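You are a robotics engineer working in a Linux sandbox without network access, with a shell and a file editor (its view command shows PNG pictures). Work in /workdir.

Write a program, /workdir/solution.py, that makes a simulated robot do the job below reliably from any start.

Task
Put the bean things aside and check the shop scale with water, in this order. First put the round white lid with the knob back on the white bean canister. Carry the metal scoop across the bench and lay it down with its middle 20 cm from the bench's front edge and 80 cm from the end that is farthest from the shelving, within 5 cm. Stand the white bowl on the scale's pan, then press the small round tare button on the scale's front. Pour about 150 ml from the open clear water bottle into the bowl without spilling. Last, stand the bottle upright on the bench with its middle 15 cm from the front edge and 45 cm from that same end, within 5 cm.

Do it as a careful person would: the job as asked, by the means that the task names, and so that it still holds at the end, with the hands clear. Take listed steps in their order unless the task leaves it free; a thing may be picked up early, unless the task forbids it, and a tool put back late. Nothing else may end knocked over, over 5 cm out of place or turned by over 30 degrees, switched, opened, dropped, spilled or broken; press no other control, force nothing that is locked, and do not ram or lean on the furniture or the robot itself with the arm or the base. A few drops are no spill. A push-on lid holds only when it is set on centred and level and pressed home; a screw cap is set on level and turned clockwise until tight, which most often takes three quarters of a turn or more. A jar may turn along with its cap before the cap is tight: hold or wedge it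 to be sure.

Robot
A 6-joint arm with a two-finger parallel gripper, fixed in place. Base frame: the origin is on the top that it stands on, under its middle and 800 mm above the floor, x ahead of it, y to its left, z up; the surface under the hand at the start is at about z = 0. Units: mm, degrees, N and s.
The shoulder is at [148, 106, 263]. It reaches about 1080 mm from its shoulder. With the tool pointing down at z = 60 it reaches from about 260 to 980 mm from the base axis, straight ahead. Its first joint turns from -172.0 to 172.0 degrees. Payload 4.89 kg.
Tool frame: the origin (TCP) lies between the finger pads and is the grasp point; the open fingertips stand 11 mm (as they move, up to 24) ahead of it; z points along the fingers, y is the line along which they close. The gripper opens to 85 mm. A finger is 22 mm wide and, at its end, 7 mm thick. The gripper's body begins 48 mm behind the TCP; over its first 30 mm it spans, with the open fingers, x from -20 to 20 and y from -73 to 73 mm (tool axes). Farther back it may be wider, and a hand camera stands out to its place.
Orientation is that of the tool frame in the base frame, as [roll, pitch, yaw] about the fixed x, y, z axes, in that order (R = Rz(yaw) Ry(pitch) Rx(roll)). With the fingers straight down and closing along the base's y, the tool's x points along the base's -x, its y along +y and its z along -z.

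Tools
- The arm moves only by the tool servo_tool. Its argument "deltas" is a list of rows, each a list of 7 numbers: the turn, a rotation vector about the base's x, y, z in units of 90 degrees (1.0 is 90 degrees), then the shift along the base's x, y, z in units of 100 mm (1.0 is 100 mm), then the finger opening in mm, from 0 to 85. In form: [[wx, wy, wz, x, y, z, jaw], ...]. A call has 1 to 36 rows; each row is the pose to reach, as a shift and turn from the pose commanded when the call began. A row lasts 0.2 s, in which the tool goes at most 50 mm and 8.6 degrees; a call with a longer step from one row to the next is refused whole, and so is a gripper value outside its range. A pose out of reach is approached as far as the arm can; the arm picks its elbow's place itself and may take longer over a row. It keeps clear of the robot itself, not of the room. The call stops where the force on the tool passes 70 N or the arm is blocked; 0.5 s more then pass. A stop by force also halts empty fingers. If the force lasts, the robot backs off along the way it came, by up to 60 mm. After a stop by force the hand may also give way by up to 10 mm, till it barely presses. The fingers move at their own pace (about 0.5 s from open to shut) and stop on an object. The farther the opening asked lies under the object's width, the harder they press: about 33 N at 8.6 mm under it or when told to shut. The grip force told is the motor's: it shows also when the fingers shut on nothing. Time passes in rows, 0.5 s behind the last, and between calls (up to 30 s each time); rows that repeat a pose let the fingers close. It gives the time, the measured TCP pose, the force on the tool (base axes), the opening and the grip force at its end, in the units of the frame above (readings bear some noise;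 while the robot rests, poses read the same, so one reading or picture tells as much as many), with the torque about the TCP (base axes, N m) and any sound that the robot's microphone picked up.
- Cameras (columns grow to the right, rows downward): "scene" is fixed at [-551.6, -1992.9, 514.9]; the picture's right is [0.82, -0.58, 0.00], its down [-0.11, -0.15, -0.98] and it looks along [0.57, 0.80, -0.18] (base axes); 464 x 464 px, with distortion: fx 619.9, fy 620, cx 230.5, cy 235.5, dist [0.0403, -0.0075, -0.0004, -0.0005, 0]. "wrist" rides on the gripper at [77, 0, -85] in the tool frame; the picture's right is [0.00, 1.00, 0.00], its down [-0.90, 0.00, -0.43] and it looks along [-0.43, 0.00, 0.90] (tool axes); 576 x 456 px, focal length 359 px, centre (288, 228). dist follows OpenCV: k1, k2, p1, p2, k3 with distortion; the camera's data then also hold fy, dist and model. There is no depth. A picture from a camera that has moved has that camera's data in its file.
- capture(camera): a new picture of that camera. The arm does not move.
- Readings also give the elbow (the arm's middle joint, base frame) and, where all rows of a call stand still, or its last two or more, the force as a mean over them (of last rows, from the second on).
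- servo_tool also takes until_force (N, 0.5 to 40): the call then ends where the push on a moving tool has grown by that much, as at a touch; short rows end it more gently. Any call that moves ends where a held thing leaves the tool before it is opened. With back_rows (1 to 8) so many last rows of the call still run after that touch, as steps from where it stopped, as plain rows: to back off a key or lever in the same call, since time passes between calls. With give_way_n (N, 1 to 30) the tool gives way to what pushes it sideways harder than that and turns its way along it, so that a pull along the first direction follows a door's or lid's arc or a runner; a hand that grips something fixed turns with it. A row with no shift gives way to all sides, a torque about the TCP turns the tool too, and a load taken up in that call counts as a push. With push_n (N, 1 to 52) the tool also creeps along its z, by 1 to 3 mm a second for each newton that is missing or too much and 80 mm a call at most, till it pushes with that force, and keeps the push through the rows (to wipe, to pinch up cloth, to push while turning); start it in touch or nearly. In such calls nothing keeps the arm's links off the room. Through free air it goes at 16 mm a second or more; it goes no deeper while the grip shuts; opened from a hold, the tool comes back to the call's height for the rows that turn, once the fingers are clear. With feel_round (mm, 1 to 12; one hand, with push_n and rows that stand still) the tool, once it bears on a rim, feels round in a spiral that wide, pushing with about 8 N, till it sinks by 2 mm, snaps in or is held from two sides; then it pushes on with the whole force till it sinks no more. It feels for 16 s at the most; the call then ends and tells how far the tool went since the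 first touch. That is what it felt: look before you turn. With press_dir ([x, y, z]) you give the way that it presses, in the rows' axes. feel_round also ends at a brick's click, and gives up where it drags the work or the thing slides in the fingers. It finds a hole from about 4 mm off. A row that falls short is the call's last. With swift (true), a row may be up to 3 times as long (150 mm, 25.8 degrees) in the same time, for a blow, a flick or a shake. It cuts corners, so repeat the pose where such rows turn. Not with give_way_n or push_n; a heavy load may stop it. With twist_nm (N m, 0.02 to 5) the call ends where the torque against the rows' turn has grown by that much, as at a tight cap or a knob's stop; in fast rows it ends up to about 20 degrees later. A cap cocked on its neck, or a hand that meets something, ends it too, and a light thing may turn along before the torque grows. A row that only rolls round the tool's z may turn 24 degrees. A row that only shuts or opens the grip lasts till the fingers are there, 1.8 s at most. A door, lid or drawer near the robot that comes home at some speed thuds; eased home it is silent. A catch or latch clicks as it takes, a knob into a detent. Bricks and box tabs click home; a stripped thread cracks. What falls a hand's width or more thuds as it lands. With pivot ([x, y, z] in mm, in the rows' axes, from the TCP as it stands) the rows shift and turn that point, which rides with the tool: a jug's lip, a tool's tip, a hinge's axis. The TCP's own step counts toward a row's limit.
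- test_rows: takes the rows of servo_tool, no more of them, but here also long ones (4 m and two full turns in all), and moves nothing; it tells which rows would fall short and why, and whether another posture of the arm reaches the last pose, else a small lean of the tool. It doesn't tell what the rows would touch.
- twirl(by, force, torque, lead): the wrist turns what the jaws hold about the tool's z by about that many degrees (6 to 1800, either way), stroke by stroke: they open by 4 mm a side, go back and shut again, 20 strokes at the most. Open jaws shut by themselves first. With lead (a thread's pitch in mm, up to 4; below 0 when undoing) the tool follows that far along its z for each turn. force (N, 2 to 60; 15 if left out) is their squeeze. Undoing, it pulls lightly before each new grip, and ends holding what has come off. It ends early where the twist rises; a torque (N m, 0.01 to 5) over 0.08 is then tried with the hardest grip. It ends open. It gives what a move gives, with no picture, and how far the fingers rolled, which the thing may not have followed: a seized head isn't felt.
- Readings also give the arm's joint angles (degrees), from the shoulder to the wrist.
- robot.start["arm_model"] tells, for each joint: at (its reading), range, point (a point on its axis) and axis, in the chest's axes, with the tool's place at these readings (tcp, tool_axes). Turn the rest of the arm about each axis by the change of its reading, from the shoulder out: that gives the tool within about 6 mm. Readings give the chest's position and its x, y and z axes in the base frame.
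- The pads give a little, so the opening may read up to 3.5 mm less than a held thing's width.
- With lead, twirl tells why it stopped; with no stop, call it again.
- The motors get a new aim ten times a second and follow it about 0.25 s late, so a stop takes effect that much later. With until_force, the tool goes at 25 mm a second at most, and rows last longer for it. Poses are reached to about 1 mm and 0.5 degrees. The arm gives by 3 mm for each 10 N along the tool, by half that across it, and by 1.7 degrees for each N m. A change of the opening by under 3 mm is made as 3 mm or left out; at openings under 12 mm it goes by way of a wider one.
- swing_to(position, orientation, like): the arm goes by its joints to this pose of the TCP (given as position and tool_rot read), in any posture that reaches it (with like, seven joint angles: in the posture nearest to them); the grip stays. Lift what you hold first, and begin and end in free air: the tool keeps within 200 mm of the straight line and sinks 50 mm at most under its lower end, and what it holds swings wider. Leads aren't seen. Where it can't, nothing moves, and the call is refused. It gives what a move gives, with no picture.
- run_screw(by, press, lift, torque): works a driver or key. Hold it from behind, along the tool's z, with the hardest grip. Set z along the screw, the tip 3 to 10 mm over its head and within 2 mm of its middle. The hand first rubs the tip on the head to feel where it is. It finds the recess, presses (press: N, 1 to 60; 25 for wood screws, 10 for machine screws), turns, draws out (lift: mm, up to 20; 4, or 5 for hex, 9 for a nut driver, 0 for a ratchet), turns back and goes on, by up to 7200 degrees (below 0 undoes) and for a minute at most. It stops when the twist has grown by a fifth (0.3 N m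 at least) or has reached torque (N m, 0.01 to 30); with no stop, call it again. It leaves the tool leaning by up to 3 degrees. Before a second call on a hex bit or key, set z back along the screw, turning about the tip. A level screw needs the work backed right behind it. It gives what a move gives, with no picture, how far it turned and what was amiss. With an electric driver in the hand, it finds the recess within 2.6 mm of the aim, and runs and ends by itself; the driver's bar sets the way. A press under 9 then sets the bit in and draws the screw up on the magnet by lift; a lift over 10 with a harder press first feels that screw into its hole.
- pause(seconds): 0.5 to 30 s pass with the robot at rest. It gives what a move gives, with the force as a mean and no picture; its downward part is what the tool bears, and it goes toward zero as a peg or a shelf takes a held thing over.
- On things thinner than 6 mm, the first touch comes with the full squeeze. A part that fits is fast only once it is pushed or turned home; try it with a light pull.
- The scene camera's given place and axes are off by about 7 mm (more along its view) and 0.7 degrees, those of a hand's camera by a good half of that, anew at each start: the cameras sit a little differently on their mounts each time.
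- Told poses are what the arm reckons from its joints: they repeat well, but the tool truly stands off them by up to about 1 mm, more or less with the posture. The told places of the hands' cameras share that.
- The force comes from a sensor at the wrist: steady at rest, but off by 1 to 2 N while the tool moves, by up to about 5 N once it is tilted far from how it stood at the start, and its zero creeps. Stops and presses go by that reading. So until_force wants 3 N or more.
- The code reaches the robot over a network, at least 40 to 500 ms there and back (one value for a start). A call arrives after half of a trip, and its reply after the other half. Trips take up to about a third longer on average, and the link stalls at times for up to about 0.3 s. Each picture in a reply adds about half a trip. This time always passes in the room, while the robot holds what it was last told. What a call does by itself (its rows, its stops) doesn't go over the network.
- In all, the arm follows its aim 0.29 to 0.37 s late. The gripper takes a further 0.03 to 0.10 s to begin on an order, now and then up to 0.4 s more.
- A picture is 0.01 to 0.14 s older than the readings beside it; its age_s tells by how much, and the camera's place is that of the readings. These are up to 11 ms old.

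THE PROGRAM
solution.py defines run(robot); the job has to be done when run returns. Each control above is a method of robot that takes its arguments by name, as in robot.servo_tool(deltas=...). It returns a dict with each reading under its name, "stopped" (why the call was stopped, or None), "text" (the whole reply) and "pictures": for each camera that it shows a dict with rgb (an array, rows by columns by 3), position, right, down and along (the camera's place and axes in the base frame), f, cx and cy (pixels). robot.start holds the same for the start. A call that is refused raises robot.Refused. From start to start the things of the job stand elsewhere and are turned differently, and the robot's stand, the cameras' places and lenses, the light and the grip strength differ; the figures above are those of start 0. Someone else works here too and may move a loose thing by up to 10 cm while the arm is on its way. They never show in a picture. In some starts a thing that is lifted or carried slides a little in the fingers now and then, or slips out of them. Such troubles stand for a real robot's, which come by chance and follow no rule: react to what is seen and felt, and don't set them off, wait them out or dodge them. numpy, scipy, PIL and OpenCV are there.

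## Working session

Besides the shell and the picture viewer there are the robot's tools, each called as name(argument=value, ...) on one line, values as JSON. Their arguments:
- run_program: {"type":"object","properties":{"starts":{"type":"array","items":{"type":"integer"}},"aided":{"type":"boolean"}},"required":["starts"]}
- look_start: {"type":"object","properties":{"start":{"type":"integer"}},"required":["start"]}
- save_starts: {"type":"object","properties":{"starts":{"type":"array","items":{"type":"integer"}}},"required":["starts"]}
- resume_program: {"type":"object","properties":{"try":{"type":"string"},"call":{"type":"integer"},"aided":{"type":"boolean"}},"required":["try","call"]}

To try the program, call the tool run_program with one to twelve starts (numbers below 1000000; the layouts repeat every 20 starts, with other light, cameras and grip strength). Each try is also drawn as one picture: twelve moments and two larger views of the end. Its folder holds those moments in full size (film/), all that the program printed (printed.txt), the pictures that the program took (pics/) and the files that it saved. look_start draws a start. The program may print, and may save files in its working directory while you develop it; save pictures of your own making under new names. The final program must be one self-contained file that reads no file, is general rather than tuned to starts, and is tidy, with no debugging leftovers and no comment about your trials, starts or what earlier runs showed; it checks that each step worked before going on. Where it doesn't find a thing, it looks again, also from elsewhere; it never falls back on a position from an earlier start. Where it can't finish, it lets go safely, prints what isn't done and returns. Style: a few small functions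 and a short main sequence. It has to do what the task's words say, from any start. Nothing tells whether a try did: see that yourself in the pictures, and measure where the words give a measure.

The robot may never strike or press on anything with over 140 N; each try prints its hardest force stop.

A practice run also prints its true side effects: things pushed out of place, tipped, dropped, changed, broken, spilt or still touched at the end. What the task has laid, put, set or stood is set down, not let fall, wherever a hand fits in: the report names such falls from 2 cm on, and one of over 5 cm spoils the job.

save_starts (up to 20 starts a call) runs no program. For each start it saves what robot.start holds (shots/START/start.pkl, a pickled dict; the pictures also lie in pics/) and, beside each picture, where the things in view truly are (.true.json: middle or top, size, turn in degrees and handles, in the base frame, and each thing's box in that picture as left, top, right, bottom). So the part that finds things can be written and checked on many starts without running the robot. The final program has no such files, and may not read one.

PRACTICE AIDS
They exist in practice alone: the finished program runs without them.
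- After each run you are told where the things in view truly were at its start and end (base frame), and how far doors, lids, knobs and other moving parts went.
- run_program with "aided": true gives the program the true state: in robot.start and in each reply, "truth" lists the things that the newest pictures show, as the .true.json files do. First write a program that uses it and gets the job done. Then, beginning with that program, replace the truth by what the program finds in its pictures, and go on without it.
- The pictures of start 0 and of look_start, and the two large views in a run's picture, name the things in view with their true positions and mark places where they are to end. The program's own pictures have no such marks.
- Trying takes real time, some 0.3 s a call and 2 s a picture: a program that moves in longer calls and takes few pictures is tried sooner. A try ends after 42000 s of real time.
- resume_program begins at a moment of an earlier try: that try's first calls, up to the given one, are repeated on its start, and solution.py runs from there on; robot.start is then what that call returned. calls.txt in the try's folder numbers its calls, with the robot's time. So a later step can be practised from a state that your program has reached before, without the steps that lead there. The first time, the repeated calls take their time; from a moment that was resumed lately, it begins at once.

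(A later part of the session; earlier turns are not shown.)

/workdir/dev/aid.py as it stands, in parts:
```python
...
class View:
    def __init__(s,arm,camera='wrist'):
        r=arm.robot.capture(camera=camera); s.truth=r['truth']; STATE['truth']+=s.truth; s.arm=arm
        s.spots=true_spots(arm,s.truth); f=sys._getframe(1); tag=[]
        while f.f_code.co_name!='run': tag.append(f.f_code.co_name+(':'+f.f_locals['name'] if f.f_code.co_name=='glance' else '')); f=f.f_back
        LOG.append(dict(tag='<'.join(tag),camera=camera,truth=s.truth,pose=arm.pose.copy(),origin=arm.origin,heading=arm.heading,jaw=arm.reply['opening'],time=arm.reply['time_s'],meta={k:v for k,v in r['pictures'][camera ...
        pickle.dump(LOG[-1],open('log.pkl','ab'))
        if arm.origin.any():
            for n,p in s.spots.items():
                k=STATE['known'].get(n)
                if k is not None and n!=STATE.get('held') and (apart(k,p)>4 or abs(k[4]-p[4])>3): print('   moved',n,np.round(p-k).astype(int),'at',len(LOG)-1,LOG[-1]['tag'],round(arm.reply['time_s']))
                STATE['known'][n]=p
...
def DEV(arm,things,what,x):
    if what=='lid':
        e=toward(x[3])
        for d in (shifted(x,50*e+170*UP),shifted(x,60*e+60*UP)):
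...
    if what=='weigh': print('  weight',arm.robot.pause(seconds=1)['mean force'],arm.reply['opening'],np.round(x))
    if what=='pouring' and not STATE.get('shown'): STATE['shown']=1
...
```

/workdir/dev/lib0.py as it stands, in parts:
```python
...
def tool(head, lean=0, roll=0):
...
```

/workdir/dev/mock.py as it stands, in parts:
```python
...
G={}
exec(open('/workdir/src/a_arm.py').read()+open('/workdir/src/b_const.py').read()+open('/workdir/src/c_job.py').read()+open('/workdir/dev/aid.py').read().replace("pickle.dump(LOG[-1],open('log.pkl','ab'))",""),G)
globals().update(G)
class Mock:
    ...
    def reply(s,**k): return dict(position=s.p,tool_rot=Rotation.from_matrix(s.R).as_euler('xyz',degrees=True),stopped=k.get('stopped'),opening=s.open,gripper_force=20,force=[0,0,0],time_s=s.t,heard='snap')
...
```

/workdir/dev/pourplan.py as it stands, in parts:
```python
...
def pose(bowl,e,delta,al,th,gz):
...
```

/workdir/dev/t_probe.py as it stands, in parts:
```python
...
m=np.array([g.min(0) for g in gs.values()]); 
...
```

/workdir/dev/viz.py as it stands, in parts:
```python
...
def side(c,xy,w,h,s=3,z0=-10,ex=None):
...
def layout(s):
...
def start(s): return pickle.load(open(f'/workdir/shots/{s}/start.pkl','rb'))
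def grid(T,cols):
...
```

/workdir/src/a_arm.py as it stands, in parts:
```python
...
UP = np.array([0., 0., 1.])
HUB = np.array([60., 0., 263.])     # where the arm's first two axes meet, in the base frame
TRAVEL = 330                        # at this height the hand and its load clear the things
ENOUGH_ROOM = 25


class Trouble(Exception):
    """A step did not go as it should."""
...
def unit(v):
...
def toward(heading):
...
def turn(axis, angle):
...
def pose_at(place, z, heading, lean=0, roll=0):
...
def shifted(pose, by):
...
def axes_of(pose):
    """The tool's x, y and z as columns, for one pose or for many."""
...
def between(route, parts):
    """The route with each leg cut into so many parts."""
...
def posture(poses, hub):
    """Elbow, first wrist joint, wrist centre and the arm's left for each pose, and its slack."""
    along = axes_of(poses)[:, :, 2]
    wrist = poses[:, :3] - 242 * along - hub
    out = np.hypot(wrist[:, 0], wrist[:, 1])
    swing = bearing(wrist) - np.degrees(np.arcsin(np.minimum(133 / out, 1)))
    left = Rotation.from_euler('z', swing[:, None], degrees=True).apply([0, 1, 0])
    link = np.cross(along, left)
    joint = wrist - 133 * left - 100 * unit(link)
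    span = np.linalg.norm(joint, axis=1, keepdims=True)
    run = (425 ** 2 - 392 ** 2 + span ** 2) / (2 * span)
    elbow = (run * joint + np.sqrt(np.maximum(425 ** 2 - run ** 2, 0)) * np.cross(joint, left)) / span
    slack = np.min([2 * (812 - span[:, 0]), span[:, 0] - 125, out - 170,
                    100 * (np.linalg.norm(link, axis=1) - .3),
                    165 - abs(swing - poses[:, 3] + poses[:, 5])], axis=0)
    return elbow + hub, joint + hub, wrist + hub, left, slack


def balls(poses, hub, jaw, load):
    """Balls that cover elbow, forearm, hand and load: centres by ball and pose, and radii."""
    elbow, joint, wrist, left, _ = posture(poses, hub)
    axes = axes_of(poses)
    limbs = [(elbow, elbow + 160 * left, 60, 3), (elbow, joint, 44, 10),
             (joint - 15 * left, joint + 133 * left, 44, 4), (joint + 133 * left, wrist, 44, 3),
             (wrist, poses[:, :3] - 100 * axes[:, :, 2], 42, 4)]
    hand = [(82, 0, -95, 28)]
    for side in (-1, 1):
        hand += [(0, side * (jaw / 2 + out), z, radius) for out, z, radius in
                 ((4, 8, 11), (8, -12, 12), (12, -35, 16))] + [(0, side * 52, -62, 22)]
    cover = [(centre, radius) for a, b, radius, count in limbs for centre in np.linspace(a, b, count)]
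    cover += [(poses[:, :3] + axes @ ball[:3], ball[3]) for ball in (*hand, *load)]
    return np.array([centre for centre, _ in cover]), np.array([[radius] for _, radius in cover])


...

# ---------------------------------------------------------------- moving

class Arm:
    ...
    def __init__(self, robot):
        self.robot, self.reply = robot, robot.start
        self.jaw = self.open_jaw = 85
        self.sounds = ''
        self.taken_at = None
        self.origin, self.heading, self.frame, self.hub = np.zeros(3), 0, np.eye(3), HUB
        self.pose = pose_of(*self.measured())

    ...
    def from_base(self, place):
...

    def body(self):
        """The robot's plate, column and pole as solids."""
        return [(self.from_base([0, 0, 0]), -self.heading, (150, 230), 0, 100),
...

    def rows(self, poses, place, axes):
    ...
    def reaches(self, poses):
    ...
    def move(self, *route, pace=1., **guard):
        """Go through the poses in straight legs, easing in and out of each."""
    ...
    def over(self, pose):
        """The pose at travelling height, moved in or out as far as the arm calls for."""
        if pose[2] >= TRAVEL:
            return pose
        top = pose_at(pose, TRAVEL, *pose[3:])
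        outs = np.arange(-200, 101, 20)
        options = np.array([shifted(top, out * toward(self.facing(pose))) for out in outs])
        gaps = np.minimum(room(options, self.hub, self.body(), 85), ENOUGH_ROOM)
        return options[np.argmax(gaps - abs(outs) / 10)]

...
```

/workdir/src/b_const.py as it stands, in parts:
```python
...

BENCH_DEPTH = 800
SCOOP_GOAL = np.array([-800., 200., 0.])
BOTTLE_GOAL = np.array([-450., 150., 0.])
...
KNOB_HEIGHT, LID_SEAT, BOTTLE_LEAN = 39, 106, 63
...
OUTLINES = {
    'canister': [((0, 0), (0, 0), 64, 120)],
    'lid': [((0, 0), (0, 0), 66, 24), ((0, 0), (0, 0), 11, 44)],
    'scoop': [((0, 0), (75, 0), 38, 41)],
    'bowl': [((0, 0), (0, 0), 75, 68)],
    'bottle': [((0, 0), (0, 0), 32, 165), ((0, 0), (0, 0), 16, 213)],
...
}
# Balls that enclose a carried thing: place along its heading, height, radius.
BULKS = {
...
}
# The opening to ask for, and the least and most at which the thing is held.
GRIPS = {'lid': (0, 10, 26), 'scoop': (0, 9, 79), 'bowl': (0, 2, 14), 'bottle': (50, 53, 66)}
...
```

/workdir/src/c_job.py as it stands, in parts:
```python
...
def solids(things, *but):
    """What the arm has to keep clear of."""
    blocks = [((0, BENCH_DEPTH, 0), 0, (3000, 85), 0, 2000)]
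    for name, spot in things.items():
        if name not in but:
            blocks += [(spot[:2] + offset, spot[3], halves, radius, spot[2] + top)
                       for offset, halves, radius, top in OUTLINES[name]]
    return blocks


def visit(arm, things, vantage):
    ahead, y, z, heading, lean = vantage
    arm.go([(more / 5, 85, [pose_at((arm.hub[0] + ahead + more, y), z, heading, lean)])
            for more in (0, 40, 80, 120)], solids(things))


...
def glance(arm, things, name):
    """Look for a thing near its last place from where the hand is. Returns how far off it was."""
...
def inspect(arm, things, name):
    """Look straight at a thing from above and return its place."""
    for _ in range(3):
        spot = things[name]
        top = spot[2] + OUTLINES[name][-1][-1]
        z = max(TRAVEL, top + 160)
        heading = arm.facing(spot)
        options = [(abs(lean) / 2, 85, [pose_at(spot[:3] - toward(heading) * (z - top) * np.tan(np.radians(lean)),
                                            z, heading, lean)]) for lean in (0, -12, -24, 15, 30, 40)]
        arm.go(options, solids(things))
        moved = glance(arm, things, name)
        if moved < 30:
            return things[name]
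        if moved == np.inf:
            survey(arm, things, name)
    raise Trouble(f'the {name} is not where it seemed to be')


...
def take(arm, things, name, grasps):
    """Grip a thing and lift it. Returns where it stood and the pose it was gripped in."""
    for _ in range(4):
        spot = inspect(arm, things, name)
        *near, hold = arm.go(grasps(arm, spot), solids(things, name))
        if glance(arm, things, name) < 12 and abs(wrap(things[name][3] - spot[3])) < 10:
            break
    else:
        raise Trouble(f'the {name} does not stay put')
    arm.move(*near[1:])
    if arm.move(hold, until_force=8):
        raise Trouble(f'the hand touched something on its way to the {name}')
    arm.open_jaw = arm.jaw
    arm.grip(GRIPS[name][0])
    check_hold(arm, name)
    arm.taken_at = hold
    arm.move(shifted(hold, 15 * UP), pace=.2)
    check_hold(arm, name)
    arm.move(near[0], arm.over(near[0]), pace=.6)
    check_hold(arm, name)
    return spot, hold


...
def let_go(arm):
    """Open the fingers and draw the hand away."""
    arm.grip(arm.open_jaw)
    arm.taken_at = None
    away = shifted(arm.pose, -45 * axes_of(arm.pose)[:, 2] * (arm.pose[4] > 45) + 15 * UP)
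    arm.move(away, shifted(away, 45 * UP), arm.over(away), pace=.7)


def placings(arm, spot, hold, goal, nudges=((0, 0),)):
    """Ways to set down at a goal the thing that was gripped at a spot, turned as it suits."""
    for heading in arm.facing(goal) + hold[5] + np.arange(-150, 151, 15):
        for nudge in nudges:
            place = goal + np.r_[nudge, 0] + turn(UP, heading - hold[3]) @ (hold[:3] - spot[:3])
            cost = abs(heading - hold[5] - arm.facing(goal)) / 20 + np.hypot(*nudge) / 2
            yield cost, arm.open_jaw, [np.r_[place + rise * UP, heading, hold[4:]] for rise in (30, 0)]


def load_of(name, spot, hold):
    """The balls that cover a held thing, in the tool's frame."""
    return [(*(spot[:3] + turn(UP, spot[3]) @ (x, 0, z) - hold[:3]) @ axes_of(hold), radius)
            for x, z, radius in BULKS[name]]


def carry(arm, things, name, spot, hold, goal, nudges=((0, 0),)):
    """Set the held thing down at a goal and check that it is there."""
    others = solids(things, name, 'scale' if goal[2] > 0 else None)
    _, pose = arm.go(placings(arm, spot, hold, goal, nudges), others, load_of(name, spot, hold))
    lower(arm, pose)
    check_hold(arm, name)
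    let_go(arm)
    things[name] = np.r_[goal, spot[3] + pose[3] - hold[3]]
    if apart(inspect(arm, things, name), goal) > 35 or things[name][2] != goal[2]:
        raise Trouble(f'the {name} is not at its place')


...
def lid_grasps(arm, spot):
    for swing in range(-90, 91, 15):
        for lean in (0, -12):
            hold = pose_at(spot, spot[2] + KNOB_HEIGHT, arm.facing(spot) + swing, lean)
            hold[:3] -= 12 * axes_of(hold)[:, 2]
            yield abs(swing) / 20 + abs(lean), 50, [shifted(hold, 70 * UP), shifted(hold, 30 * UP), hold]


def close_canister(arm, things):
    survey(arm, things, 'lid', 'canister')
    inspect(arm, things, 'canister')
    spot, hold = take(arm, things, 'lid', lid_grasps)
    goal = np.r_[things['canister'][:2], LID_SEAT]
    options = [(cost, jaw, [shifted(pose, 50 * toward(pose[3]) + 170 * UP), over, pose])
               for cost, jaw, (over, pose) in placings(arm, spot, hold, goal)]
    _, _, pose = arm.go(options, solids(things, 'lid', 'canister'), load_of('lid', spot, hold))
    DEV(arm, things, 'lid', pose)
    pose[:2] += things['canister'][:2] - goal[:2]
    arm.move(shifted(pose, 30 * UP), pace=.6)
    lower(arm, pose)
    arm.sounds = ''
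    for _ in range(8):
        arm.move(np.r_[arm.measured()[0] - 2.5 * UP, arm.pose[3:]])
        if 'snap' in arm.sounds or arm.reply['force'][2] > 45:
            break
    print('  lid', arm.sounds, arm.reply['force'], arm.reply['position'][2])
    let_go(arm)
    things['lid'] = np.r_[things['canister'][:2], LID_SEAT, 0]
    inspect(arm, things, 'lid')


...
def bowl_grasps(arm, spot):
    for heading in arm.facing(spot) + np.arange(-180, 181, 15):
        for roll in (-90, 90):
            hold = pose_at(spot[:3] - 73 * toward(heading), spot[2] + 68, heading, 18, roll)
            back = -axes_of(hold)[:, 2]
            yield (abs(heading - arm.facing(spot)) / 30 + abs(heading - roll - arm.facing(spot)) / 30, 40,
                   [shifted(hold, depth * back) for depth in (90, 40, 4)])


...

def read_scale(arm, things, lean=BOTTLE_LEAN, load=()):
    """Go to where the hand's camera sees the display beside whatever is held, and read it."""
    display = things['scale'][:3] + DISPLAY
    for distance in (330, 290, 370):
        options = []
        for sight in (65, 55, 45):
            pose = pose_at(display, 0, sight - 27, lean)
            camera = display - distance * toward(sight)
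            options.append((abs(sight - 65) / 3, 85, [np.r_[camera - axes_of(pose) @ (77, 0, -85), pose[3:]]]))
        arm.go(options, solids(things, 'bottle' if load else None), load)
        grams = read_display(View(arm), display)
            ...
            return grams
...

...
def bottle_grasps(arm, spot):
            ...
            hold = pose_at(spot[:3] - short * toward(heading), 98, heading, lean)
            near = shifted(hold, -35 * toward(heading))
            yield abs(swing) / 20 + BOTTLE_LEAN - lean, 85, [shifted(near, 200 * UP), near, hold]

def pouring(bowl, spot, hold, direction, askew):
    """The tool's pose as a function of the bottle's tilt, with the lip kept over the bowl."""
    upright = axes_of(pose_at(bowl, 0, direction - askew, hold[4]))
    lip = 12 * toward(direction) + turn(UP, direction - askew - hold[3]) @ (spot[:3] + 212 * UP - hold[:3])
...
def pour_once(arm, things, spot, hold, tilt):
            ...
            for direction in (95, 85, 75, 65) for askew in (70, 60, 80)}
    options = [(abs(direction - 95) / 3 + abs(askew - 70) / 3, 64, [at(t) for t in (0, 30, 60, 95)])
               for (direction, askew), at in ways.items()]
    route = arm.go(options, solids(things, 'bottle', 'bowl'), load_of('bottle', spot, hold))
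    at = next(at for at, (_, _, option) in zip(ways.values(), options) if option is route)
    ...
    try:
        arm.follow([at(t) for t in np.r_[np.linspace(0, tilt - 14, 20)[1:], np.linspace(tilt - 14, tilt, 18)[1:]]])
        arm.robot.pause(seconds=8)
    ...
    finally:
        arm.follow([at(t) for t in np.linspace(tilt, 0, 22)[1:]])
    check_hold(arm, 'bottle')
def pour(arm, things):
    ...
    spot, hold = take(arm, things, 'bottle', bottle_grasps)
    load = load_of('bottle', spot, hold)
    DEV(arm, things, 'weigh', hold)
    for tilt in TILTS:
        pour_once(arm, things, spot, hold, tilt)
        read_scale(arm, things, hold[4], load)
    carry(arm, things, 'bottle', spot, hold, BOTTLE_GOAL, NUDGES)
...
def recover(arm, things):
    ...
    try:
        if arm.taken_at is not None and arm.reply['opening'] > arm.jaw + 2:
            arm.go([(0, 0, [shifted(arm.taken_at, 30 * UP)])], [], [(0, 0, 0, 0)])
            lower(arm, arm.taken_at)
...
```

View /workdir/dev/s.png

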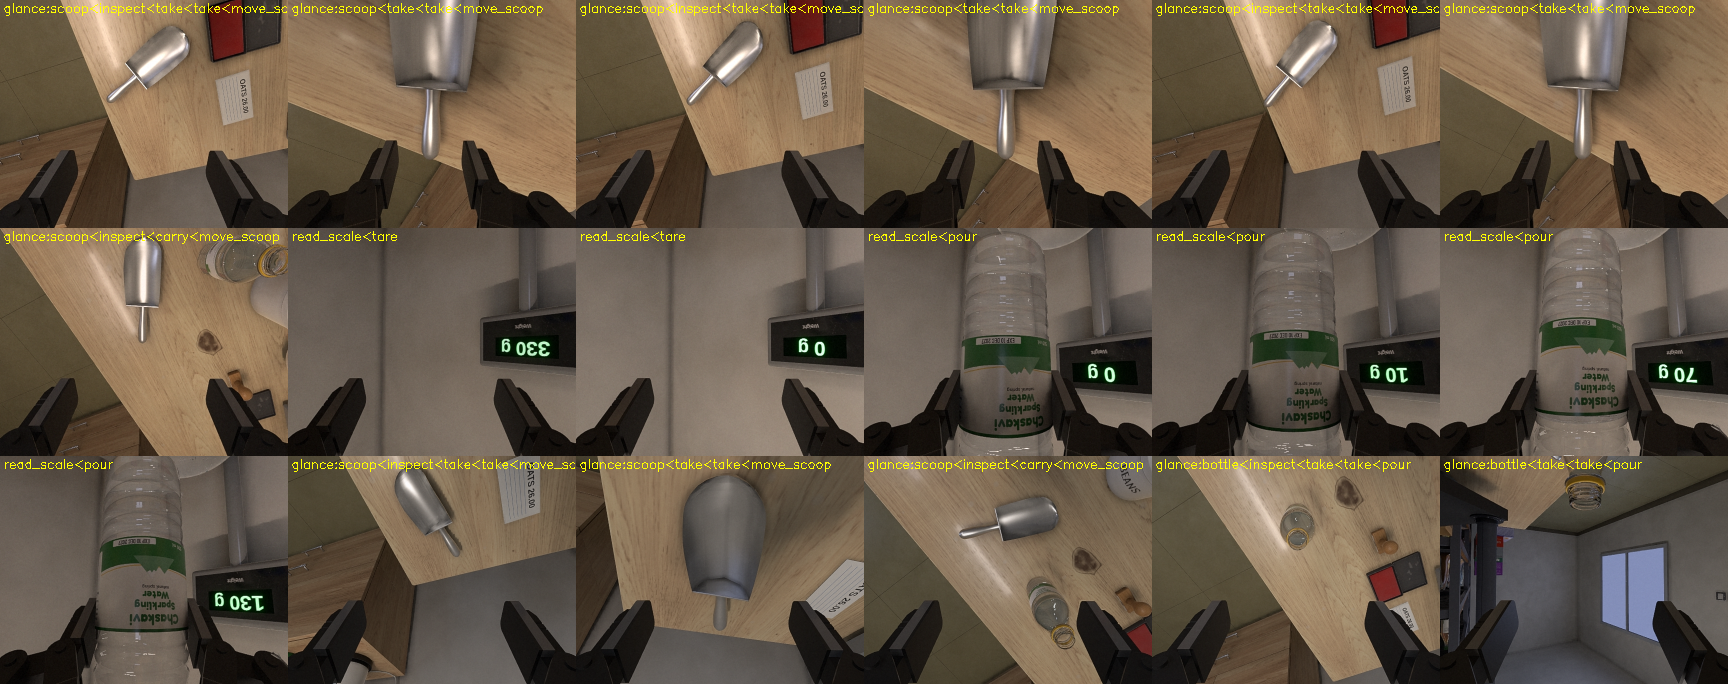

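```bash
cd /workdir
cat >> dev/t_probe.py <<'EOF'
left=posture(P,HUB)[3]; s=(axes_of(P)[:,:,2]*left).sum(1); q5=np.degrees(np.arccos(s)); free=m.min(0)>35
print('Q5 ok',np.sort(q5[free&(Y==0)])[::-1][:14].round(),'bad',np.sort(q5[free&(Y==1)]).round())
sp=np.linalg.norm(posture(P,HUB)[1]-HUB,axis=1); print('SPAN ok',np.sort(sp[Y==0])[:8].round(),'bad',np.sort(sp[free&(Y==1)&(q5<140)]).round())
EOF
python3 dev/t_probe.py | grep -A2 -E '^Q5|^SPAN'
python3 - <<'EOF'
import sys; sys.path.insert(0,'dev')
from viz import *
T=[]
for s in list(range(0,27))+list(range(28,41)):
    c=start(s)['pictures']['scene']; th,R,o,yaw=layout(s)
    T.append(side(c,th['water bottle']['centre'][:2],42,220,s=2,z0=70))
grid(T,10).save('dev/s.png')
EOF
```

```text
Q5 ok [151. 151. 151. 151. 151. 151. 151. 151. 151. 151. 151. 151. 151. 151.] bad [ 58.  67.  68.  71.  72.  75.  77. 124. 147. 147. 147. 148. 148. 148.
 149. 150. 151. 152. 152. 153.]
SPAN ok [147. 150. 150. 150. 156. 157. 157. 159.] bad [269. 270. 284. 287. 288. 294. 330. 424.]
```

View /workdir/dev/s.png

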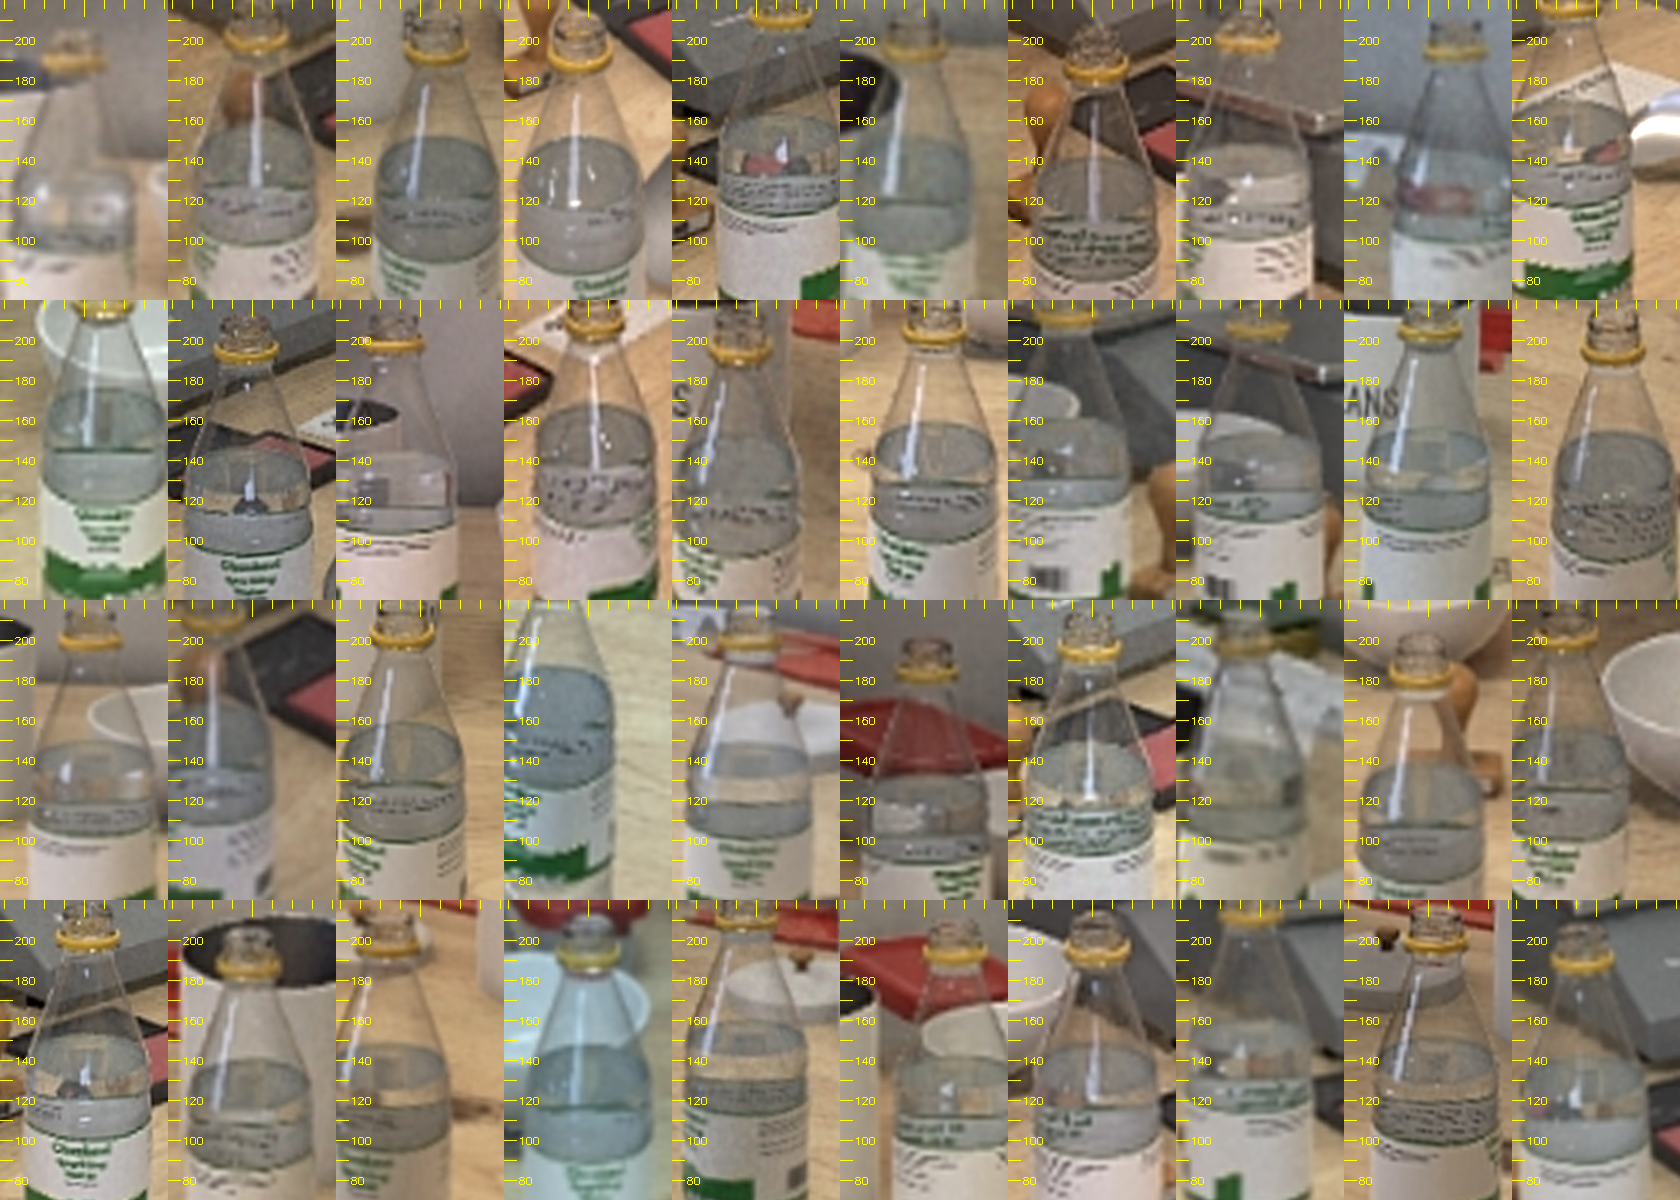

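```bash
cd /workdir
python3 - <<'EOF'
a=open('src/a_arm.py').read()
i=a.index("def balls("); j=a.index("# ---------------------------------------------------------------- moving")
a=a[:i]+'''def riding(poses, balls):
    """Centres (by ball and pose) and radii of balls that ride with the tool."""
    balls = np.array(balls, float)
    return poses[:, :3] + np.einsum('pij,bj->bpi', axes_of(poses), balls[:, :3]), balls[:, 3:]


def gaps(centres, radii, solids):
    """The least gap at each pose between balls and solids.

    A solid is an upright block with round corners: (place, heading, half sides, radius, top).
    """
    least = np.full(centres.shape[1], np.inf)
    for place, heading, halves, radius, top in solids:
        local = (centres - [place[0], place[1], 0]) @ turn(UP, heading)
        beside = np.linalg.norm(np.maximum(abs(local[..., :2]) - halves, 0), axis=-1) - radius
        gap = np.hypot(np.maximum(beside, 0), np.maximum(local[..., 2] - top, 0)) - radii
        least = np.minimum(least, gap.min(axis=0))
    return least


def room(poses, hub, solids, jaw):
    """How far the arm is, at each pose, from its limits, from the bench top and from the solids."""
    elbow, joint, wrist, left, slack = posture(poses, hub)
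    limbs = [(elbow, elbow + 160 * left, 60, 3), (elbow, joint, 44, 12),
             (joint - 15 * left, joint + 133 * left, 44, 4), (joint + 133 * left, wrist, 44, 3)]
    hand = [(82, 0, -95, 28)] + [(0, 0, z, 42) for z in (-100, -145, -190)]
    for side in (-1, 1):
        hand += [(0, side * (jaw / 2 + out), z, radius) for out, z, radius in
                 ((4, 8, 11), (8, -12, 12), (12, -35, 16))] + [(0, side * 52, -62, 22)]
    centres, radii = riding(poses, hand)
    centres = np.vstack([centres, *(np.linspace(a, b, count) for a, b, _, count in limbs)])
    radii = np.vstack([radii, *(np.full((count, 1), radius) for _, _, radius, count in limbs)])
    return np.min([slack, gaps(centres, radii, solids), *3 * (centres[..., 2] - radii)], axis=0)


'''+a[j:]
a=a.replace("    link = np.cross(along, left)\n    joint = wrist - 133 * left - 100 * unit(link)","    sideways = np.sum(along * left, axis=1)\n    joint = wrist - 133 * left - 100 * unit(np.cross(along, left))")
a=a.replace("100 * (np.linalg.norm(link, axis=1) - .3),","400 * (.95 - sideways), 400 * (sideways + .83),")
a=a.replace("        self.taken_at = None\n","        self.load, self.taken_at = [], None\n")
a=a.replace('''    def body(self):
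        """The robot's plate, column and pole as solids."""
        return [(self.from_base([0, 0, 0]), -self.heading, (150, 230), 0, 100),
                (self.hub, 0, (0, 0), 75, 340), (self.from_base([-90, -165, 0]), 0, (0, 0), 25, 2000)]
''','''    def fixtures(self):
        """As solids: the robot's plate, column and pole, and the wall with what hangs on it."""
        return [(self.from_base([0, 0, 0]), -self.heading, (150, 230), 0, 100),
                (self.hub, 0, (0, 0), 75, 340), (self.from_base([-90, -165, 0]), 0, (0, 0), 25, 2000),
                ((0, BENCH_DEPTH), 0, (3000, 85), 0, 2000)]
''')
a=a.replace("ENOUGH_ROOM = 25\n","ENOUGH_ROOM = 25\nBENCH_DEPTH = 800\n")
a=a.replace("gaps = np.minimum(room(options, self.hub, self.body(), 85), ENOUGH_ROOM)\n        return options[np.argmax(gaps - abs(outs) / 10)]","free = np.minimum(room(options, self.hub, self.fixtures(), 85), ENOUGH_ROOM)\n        return options[np.argmax(free - abs(outs) / 10)]")
i=a.index("    def go(")
a=a[:i]+'''    def ways(self, top, goal):
        """Straight across, or by the bench's middle with the tool steeper while it turns there."""
        middle = (self.hub[0] + 560, 330)
        yield 0, [top, goal]
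        yield 10, [top, *(pose_at(middle, 400, pose[3], min(pose[4], 40), pose[5]) for pose in (top, goal)), goal]

    def go(self, options, solids, to_lift=()):
        """Of the options (cost, opening, route) take the cheapest that has room and is in reach.

        Travels to the route's first pose (up, across and down) and returns the route.
        The balls to_lift cover a thing that will come back along the route in the hand.
        """
        ranked, top, solids = [], self.over(self.pose), solids + self.fixtures()
        for cost, jaw, route in options:
            load = self.load or in_tool(to_lift, route[-1])
            for extra, way in self.ways(top, self.over(route[0])):
                poses, across = between([self.pose, *way, *route], 5), 5 * len(way)
                free = room(poses, self.hub, solids, jaw)
                gap = min(free[across:].min(), free[5:across].min() + max(0, ENOUGH_ROOM - free[4]), ENOUGH_ROOM)
                beside = gaps(*riding(poses[5 if self.load else across:], load), solids).min() if load else 99
                if gap > 0 and beside > -8:
                    ranked.append((cost + extra - gap + 2 * max(0, 12 - beside), len(ranked), jaw, way, route, poses))
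        for _, _, jaw, way, route, poses in sorted(ranked)[:40]:
            if self.reaches(poses[np.linspace(0, len(poses) - 1, min(len(poses), 36)).astype(int)]):
                self.jaw = self.jaw if self.load else jaw
                self.move(*way, route[0], pace=.7 if self.load else 1)
                return route
        raise Trouble('there is no room for the arm')

'''
a=a.replace('''def gaps(centres''','''def in_tool(balls, pose):
    return [(*(np.array(ball[:3]) - pose[:3]) @ axes_of(pose), ball[3]) for ball in balls]


def gaps(centres''')
open('src/a_arm.py','w').write(a)
b=open('src/b_const.py').read()
b=b.replace("BENCH_DEPTH = 800\n","")
i=b.index("# Balls that"); j=b.index("# The opening to ask")
b=b[:i]+'''# Balls that enclose a carried thing: x, y, z, radius.
BULKS = {
    'lid': [(*48 * toward(angle)[:2], 12, 19) for angle in range(0, 360, 30)],
    'scoop': [(x, 0, 20, 38) for x in (-72, -42, -12)] + [(x, 0, 25, 13) for x in (50, 75, 100)],
    'bowl': [(*55 * toward(angle)[:2], 52, 21) for angle in range(0, 360, 30)] + [(0, 0, 35, 42)],
    'bottle': [(0, 0, z, 35) for z in (5, 40, 80, 120)] + [(0, 0, 160, 26), (0, 0, 200, 16)],
}
'''+b[j:]
open('src/b_const.py','w').write(b)
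c=open('src/c_job.py').read()
def rep(x,y):
    global c
    assert x in c,x
    c=c.replace(x,y)
i=c.index("    blocks = [((0, BENCH"); j=c.index("def visit")
c=c[:i]+'''    return [(spot[:2] + offset, spot[3], halves, radius, spot[2] + top)
            for name, spot in things.items() if name not in but for offset, halves, radius, top in OUTLINES[name]]


'''+c[j:]
rep("        *near, hold = arm.go(grasps(arm, spot), solids(things, name))","        bulk = [(*spot[:3] + turn(UP, spot[3]) @ ball[:3], ball[3]) for ball in BULKS[name]]\n        *near, hold = arm.go(grasps(arm, spot), solids(things, name), bulk)")
rep("    arm.taken_at = hold\n","    arm.load, arm.taken_at = in_tool(bulk, hold), hold\n")
rep("    arm.taken_at = None\n","    arm.load = []\n")
i=c.index("def load_of"); j=c.index("def carry"); c=c[:i]+c[j:]
rep(", others, load_of(name, spot, hold))",", others)"); rep(", load_of('lid', spot, hold))",")"); rep(", load_of('bottle', spot, hold))",")"); rep("    load = load_of('bottle', spot, hold)\n","")
rep("lean=BOTTLE_LEAN, load=()):","lean=BOTTLE_LEAN):"); rep("solids(things, 'bottle' if load else None), load)","solids(things, 'bottle' if arm.load else None))"); rep("hold[4], load)","hold[4])")
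rep("if arm.taken_at is not None and arm.reply['opening'] > arm.jaw + 2:","if arm.load and arm.reply['opening'] > arm.jaw + 2:"); rep(", [], [(0, 0, 0, 0)])",", [])")
rep("for rise in (30, 0)]","for rise in (40, 0)]"); rep("shifted(arm.taken_at, 30 * UP)","shifted(arm.taken_at, 40 * UP)")
rep("[shifted(hold, depth * back) for depth in (90, 40, 4)])","[shifted(hold, 40 * back + 50 * UP), shifted(hold, 40 * back), shifted(hold, 4 * back)])")
rep("50 * toward(pose[3]) + 170 * UP","35 * toward(pose[3]) + 170 * UP")
rep("yield abs(swing) / 20 + abs(lean), 50,","yield abs(swing) / 20 + abs(lean) / 2, 50,")
rep("near = shifted(hold, -35 * toward(heading))","near = shifted(hold, -45 * toward(heading))"); rep("shifted(near, 200 * UP)","shifted(near, 195 * UP)")
rep("for t in (0, 30, 60, 95)]","for t in (40, 60, 78, 95)]")
rep("np.r_[np.linspace(0, tilt - 14, 20)[1:], np.linspace(tilt - 14, tilt, 18)[1:]]","np.r_[np.linspace(40, tilt - 12, 12)[1:], np.linspace(tilt - 12, tilt, 16)[1:]]")
rep("np.linspace(tilt, 0, 22)[1:]","np.linspace(tilt, 40, 13)[1:]")
rep("for _ in range(3):\n            try:","for _ in range(5):\n            try:")
open('src/c_job.py','w').write(c)
d=open('dev/aid.py').read()
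d=d.replace("for d in (shifted(x,50*e+170*UP),shifted(x,60*e+60*UP)):\n            arm.move(d,pace=.6); glance(arm,things,'canister')","glance(arm,things,'canister')")
d=d.replace("time=arm.reply['time_s'],","time=arm.reply['time_s'],real=__import__('time').time(),")
open('dev/aid.py','w').write(d)
EOF
python3 dev/mock.py $(seq 0 19) | sed 's/  */ /g' | cut -d'|' -f1,3,5,7,8 | cut -c1-230
```

```text
0 lid 50 21 [-854 508 51 14 -12 0] 25 | scoop 45 18 [-356 122 32 -34 0 0] 57 | bowl 40 5 [-523 419 72 80 18 90] 94 | bottle 85 57 [-554 161 98 -26 63 0] 155 | 57 [-23 63 0] T 287 87 35 2.5
1 lid 50 21 [-854 508 51 14 -12 0] 27 | scoop 85 18 [-228 118 32 17 20 0] 59 | bowl 40 5 [-557 430 72 81 18 90] 100 | bottle 85 57 [-623 170 98 -164 63 0] 168 | 57 [-23 63 0] T 313 90 35 2.5
2 lid 50 21 [-857 508 51 23 0 0] 26 | scoop 45 18 [-415 139 32 -48 0 0] 56 | bowl 40 5 [-444 455 72 102 18 90] 93 | bottle 85 57 [-577 125 98 -56 63 0] 156 | 57 [-20 63 0] T 289 86 35 2.5
3 lid 50 21 [-857 508 51 32 0 0] 25 | scoop 45 18 [-385 153 32 18 0 0] 55 | bowl 40 5 [-479 456 72 75 18 90] 92 | bottle 85 57 [-633 40 98 28 63 0] 157 | 57 [-17 63 0] T 288 86 35 2.5
4 lid 50 21 [-857 508 51 32 0 0] 25 | scoop 45 18 [-352 182 32 1 0 0] 54 | bowl 40 5 [-473 440 72 120 18 90] 92 | bottle 85 57 [-575 144 98 -51 63 0] 155 | 57 [-17 63 0] T 288 87 35 2.6
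5 lid 50 21 [-854 508 51 14 -12 0] 27 | scoop 45 18 [-253 84 32 -31 10 0] 57 | bowl 40 5 [-496 577 72 -53 18 -90] 97 | bottle 85 57 [-636 341 98 64 63 0] 163 | 57 [-23 63 0] T 291 86 35 2.5
6 lid 50 21 [-854 508 51 14 -12 0] 26 | scoop 85 18 [-197 171 32 -62 30 0] 59 | bowl 40 5 [-469 454 72 82 18 90] 101 | bottle 85 57 [-620 132 98 -62 63 0] 163 | 57 [-23 63 0] T 297 88 35 2.5
7 lid 50 21 [-857 508 51 32 0 0] 26 | scoop 45 18 [-204 163 32 50 10 0] 58 | bowl 40 5 [-513 580 72 -45 18 -90] 97 | bottle 85 57 [-519 402 98 -115 63 0] 164 | 57 [-17 63 0] T 305 89 35 2.5
8 lid 50 21 [-857 508 51 32 0 0] 25 | scoop 45 18 [-305 80 32 -64 0 0] 56 | bowl 40 5 [-470 446 72 120 18 90] 94 | bottle 85 57 [-810 366 98 -58 55 0] 158 | 57 [-17 55 0] T 288 86 35 2.5
9 lid 50 21 [-855 509 51 14 -12 0] 26 | scoop 85 18 [-210 171 32 -45 20 0] 58 | bowl 40 5 [-548 435 72 66 18 90] 99 | bottle 85 57 [-485 58 98 -31 63 0] 161 | 57 [-23 63 0] T 293 88 35 2.6
10 lid 50 21 [-854 508 51 13 -12 0] 28 | scoop 45 18 [-207 110 32 -91 0 0] 61 | bowl 40 5 [-533 445 72 81 18 90] 100 | bottle 85 57 [-606 272 98 72 63 0] 164 | 57 [-14 63 0] T 293 87 35 2.5
11 lid 50 21 [-857 508 51 32 0 0] 26 | scoop 45 18 [-340 135 32 13 0 0] 56 | bowl 40 5 [-459 454 72 90 18 90] 93 | bottle 85 57 [-599 100 98 -71 63 0] 157 | 57 [-17 63 0] T 291 86 35 2.6
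12 lid 50 21 [-857 508 51 24 0 0] 26 | scoop 45 18 [-443 85 32 13 0 0] 57 | bowl 40 5 [-483 457 72 72 18 90] 94 | bottle 85 57 [-586 316 98 68 63 0] 158 | 57 [-20 63 0] T 287 85 35 2.5
13 lid 50 21 [-856 509 51 37 -12 0] 26 | scoop 85 18 [-130 119 32 -46 20 0] 59 | bowl 40 5 [-495 566 72 -45 18 -90] 103 | bottle 85 57 [-497 53 98 -26 63 0] 167 | 57 [-17 63 0] T 299 88 35 2.5
14 lid 50 21 [-858 507 51 8 0 0] 27 | scoop 45 18 [-369 182 32 36 0 0] 56 | bowl 40 5 [-553 558 72 -81 18 -90] 92 | bottle 85 57 [-581 251 98 61 63 0] 161 | 57 [-19 63 0] T 290 85 35 2.5
15 lid 50 21 [-857 508 51 8 0 0] 26 | scoop 45 18 [-250 34 32 -1 10 -4] 56 | bowl 40 5 [-560 421 72 85 18 90] 97 | bottle 85 57 [-594 39 98 -49 63 0] 160 | 57 [-20 63 0] T 293 87 35 2.5
16 lid 50 21 [-855 509 51 14 -12 0] 26 | scoop 45 18 [-340 77 32 -22 0 0] 57 | bowl 40 5 [-470 455 72 82 18 90] 94 | bottle 85 57 [-637 256 98 85 63 0] 158 | 57 [-23 63 0] T 288 86 35 2.6
17 lid 50 21 [-858 507 51 23 0 0] 26 | scoop 45 18 [-276 73 32 40 10 0] 58 | bowl 40 5 [-501 465 72 57 18 90] 101 | bottle 85 57 [-576 233 98 60 63 0] 165 | 57 [-19 63 0] T 294 86 35 2.5
18 lid 50 21 [-858 507 51 23 0 0] 25 | scoop 45 18 [-274 89 32 -24 10 0] 54 | bowl 40 5 [-557 566 72 -65 18 -90] 94 | bottle 85 57 [-577 115 98 79 63 0] 162 | 57 [-19 63 0] T 291 86 35 2.6
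19 lid 50 21 [-858 507 51 23 0 0] 25 | scoop 45 18 [-382 83 32 -52 0 0] 55 | bowl 40 5 [-516 432 72 86 18 90] 91 | bottle 85 57 [-569 103 98 -57 63 0] 155 | 57 [-19 63 0] T 288 86 35 2.5
```

```bash
cd /workdir && ls && wc -l src/* dev/*.py && cat build.sh
```

```text
build.sh
dev
pics
runs
shots
solution.py
src
start0
Pour test (dev/e4.py+e5.py, runs/008,011): E=H+95, delta=70, th27, gz98, jaw 50 (opening 56.8, 20 N) worked without side effects. Force z varies +-0.4 N with posture (not smooth) => compare only at same pose. capture reply has no time_s. Bowl 4.3 N, rim grip opening ~5.
Display: 5 g steps, text centred, bold sans. start0 pour (hold ~6 s per step): 76:0 78:20 80:35 82:65 84:115 86:155 88:195. Force weighing is useless (+-0.5 N). => pour by display (scene cam; fallback wrist cam with bottle upright at TCP z415).
Design: rough frame from scene wood centroid -> wrist survey (2 vantage points) -> bench edges; calibrate wrist cam from fingertip corners; disc/ring templates on planes in wood-relative chroma; sphere clearance planner; guarded descents; verify+retry each step.
shots/0..59 saved (dev/viz.py: layout(s), start(s), grid, proj, load). Scene cams vary: wide-angle in 27,47 (display unreadable in 27), strong cast in 34, hidden by hand sometimes. Display text centre about (610,350,383). => scene reading when confident, else wrist.
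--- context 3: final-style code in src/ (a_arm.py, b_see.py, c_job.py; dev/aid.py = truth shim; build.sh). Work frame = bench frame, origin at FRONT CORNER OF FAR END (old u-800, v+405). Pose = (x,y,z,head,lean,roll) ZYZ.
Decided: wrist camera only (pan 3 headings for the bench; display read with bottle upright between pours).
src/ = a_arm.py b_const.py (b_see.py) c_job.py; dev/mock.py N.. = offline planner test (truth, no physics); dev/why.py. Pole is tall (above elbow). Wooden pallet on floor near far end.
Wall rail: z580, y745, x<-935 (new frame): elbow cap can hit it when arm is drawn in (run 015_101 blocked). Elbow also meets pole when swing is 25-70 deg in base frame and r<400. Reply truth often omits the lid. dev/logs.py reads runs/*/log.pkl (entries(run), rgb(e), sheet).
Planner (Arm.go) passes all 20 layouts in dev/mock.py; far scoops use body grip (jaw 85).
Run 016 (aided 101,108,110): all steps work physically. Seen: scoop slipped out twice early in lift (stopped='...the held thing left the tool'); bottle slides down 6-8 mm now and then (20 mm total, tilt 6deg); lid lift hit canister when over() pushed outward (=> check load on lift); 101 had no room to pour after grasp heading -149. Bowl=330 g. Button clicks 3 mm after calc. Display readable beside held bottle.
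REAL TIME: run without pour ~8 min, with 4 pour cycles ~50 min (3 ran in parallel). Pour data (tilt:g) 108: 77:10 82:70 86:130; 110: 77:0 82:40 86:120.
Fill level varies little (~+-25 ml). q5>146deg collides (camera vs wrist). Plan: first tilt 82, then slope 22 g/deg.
  249 src/a_arm.py
   34 src/b_const.py
  329 src/c_job.py
   53 dev/aid.py
   20 dev/e1.py
   23 dev/e2.py
   45 dev/e3.py
   36 dev/e4.py
   19 dev/e5.py
   33 dev/kin.py
   41 dev/lib0.py
   40 dev/lib1.py
   15 dev/logs.py
   31 dev/mock.py
   43 dev/pourplan.py
   14 dev/probe.py
   13 dev/sheet.py
   27 dev/t_probe.py
   26 dev/t_rough.py
   26 dev/tab.py
   15 dev/tab2.py
   38 dev/viz.py
   22 dev/why.py
 1192 total
#!/bin/bash
cd /workdir
if [ "$1" = aid ]; then cat src/a_arm.py src/b_const.py src/c_job.py dev/aid.py > solution.py; fi
```

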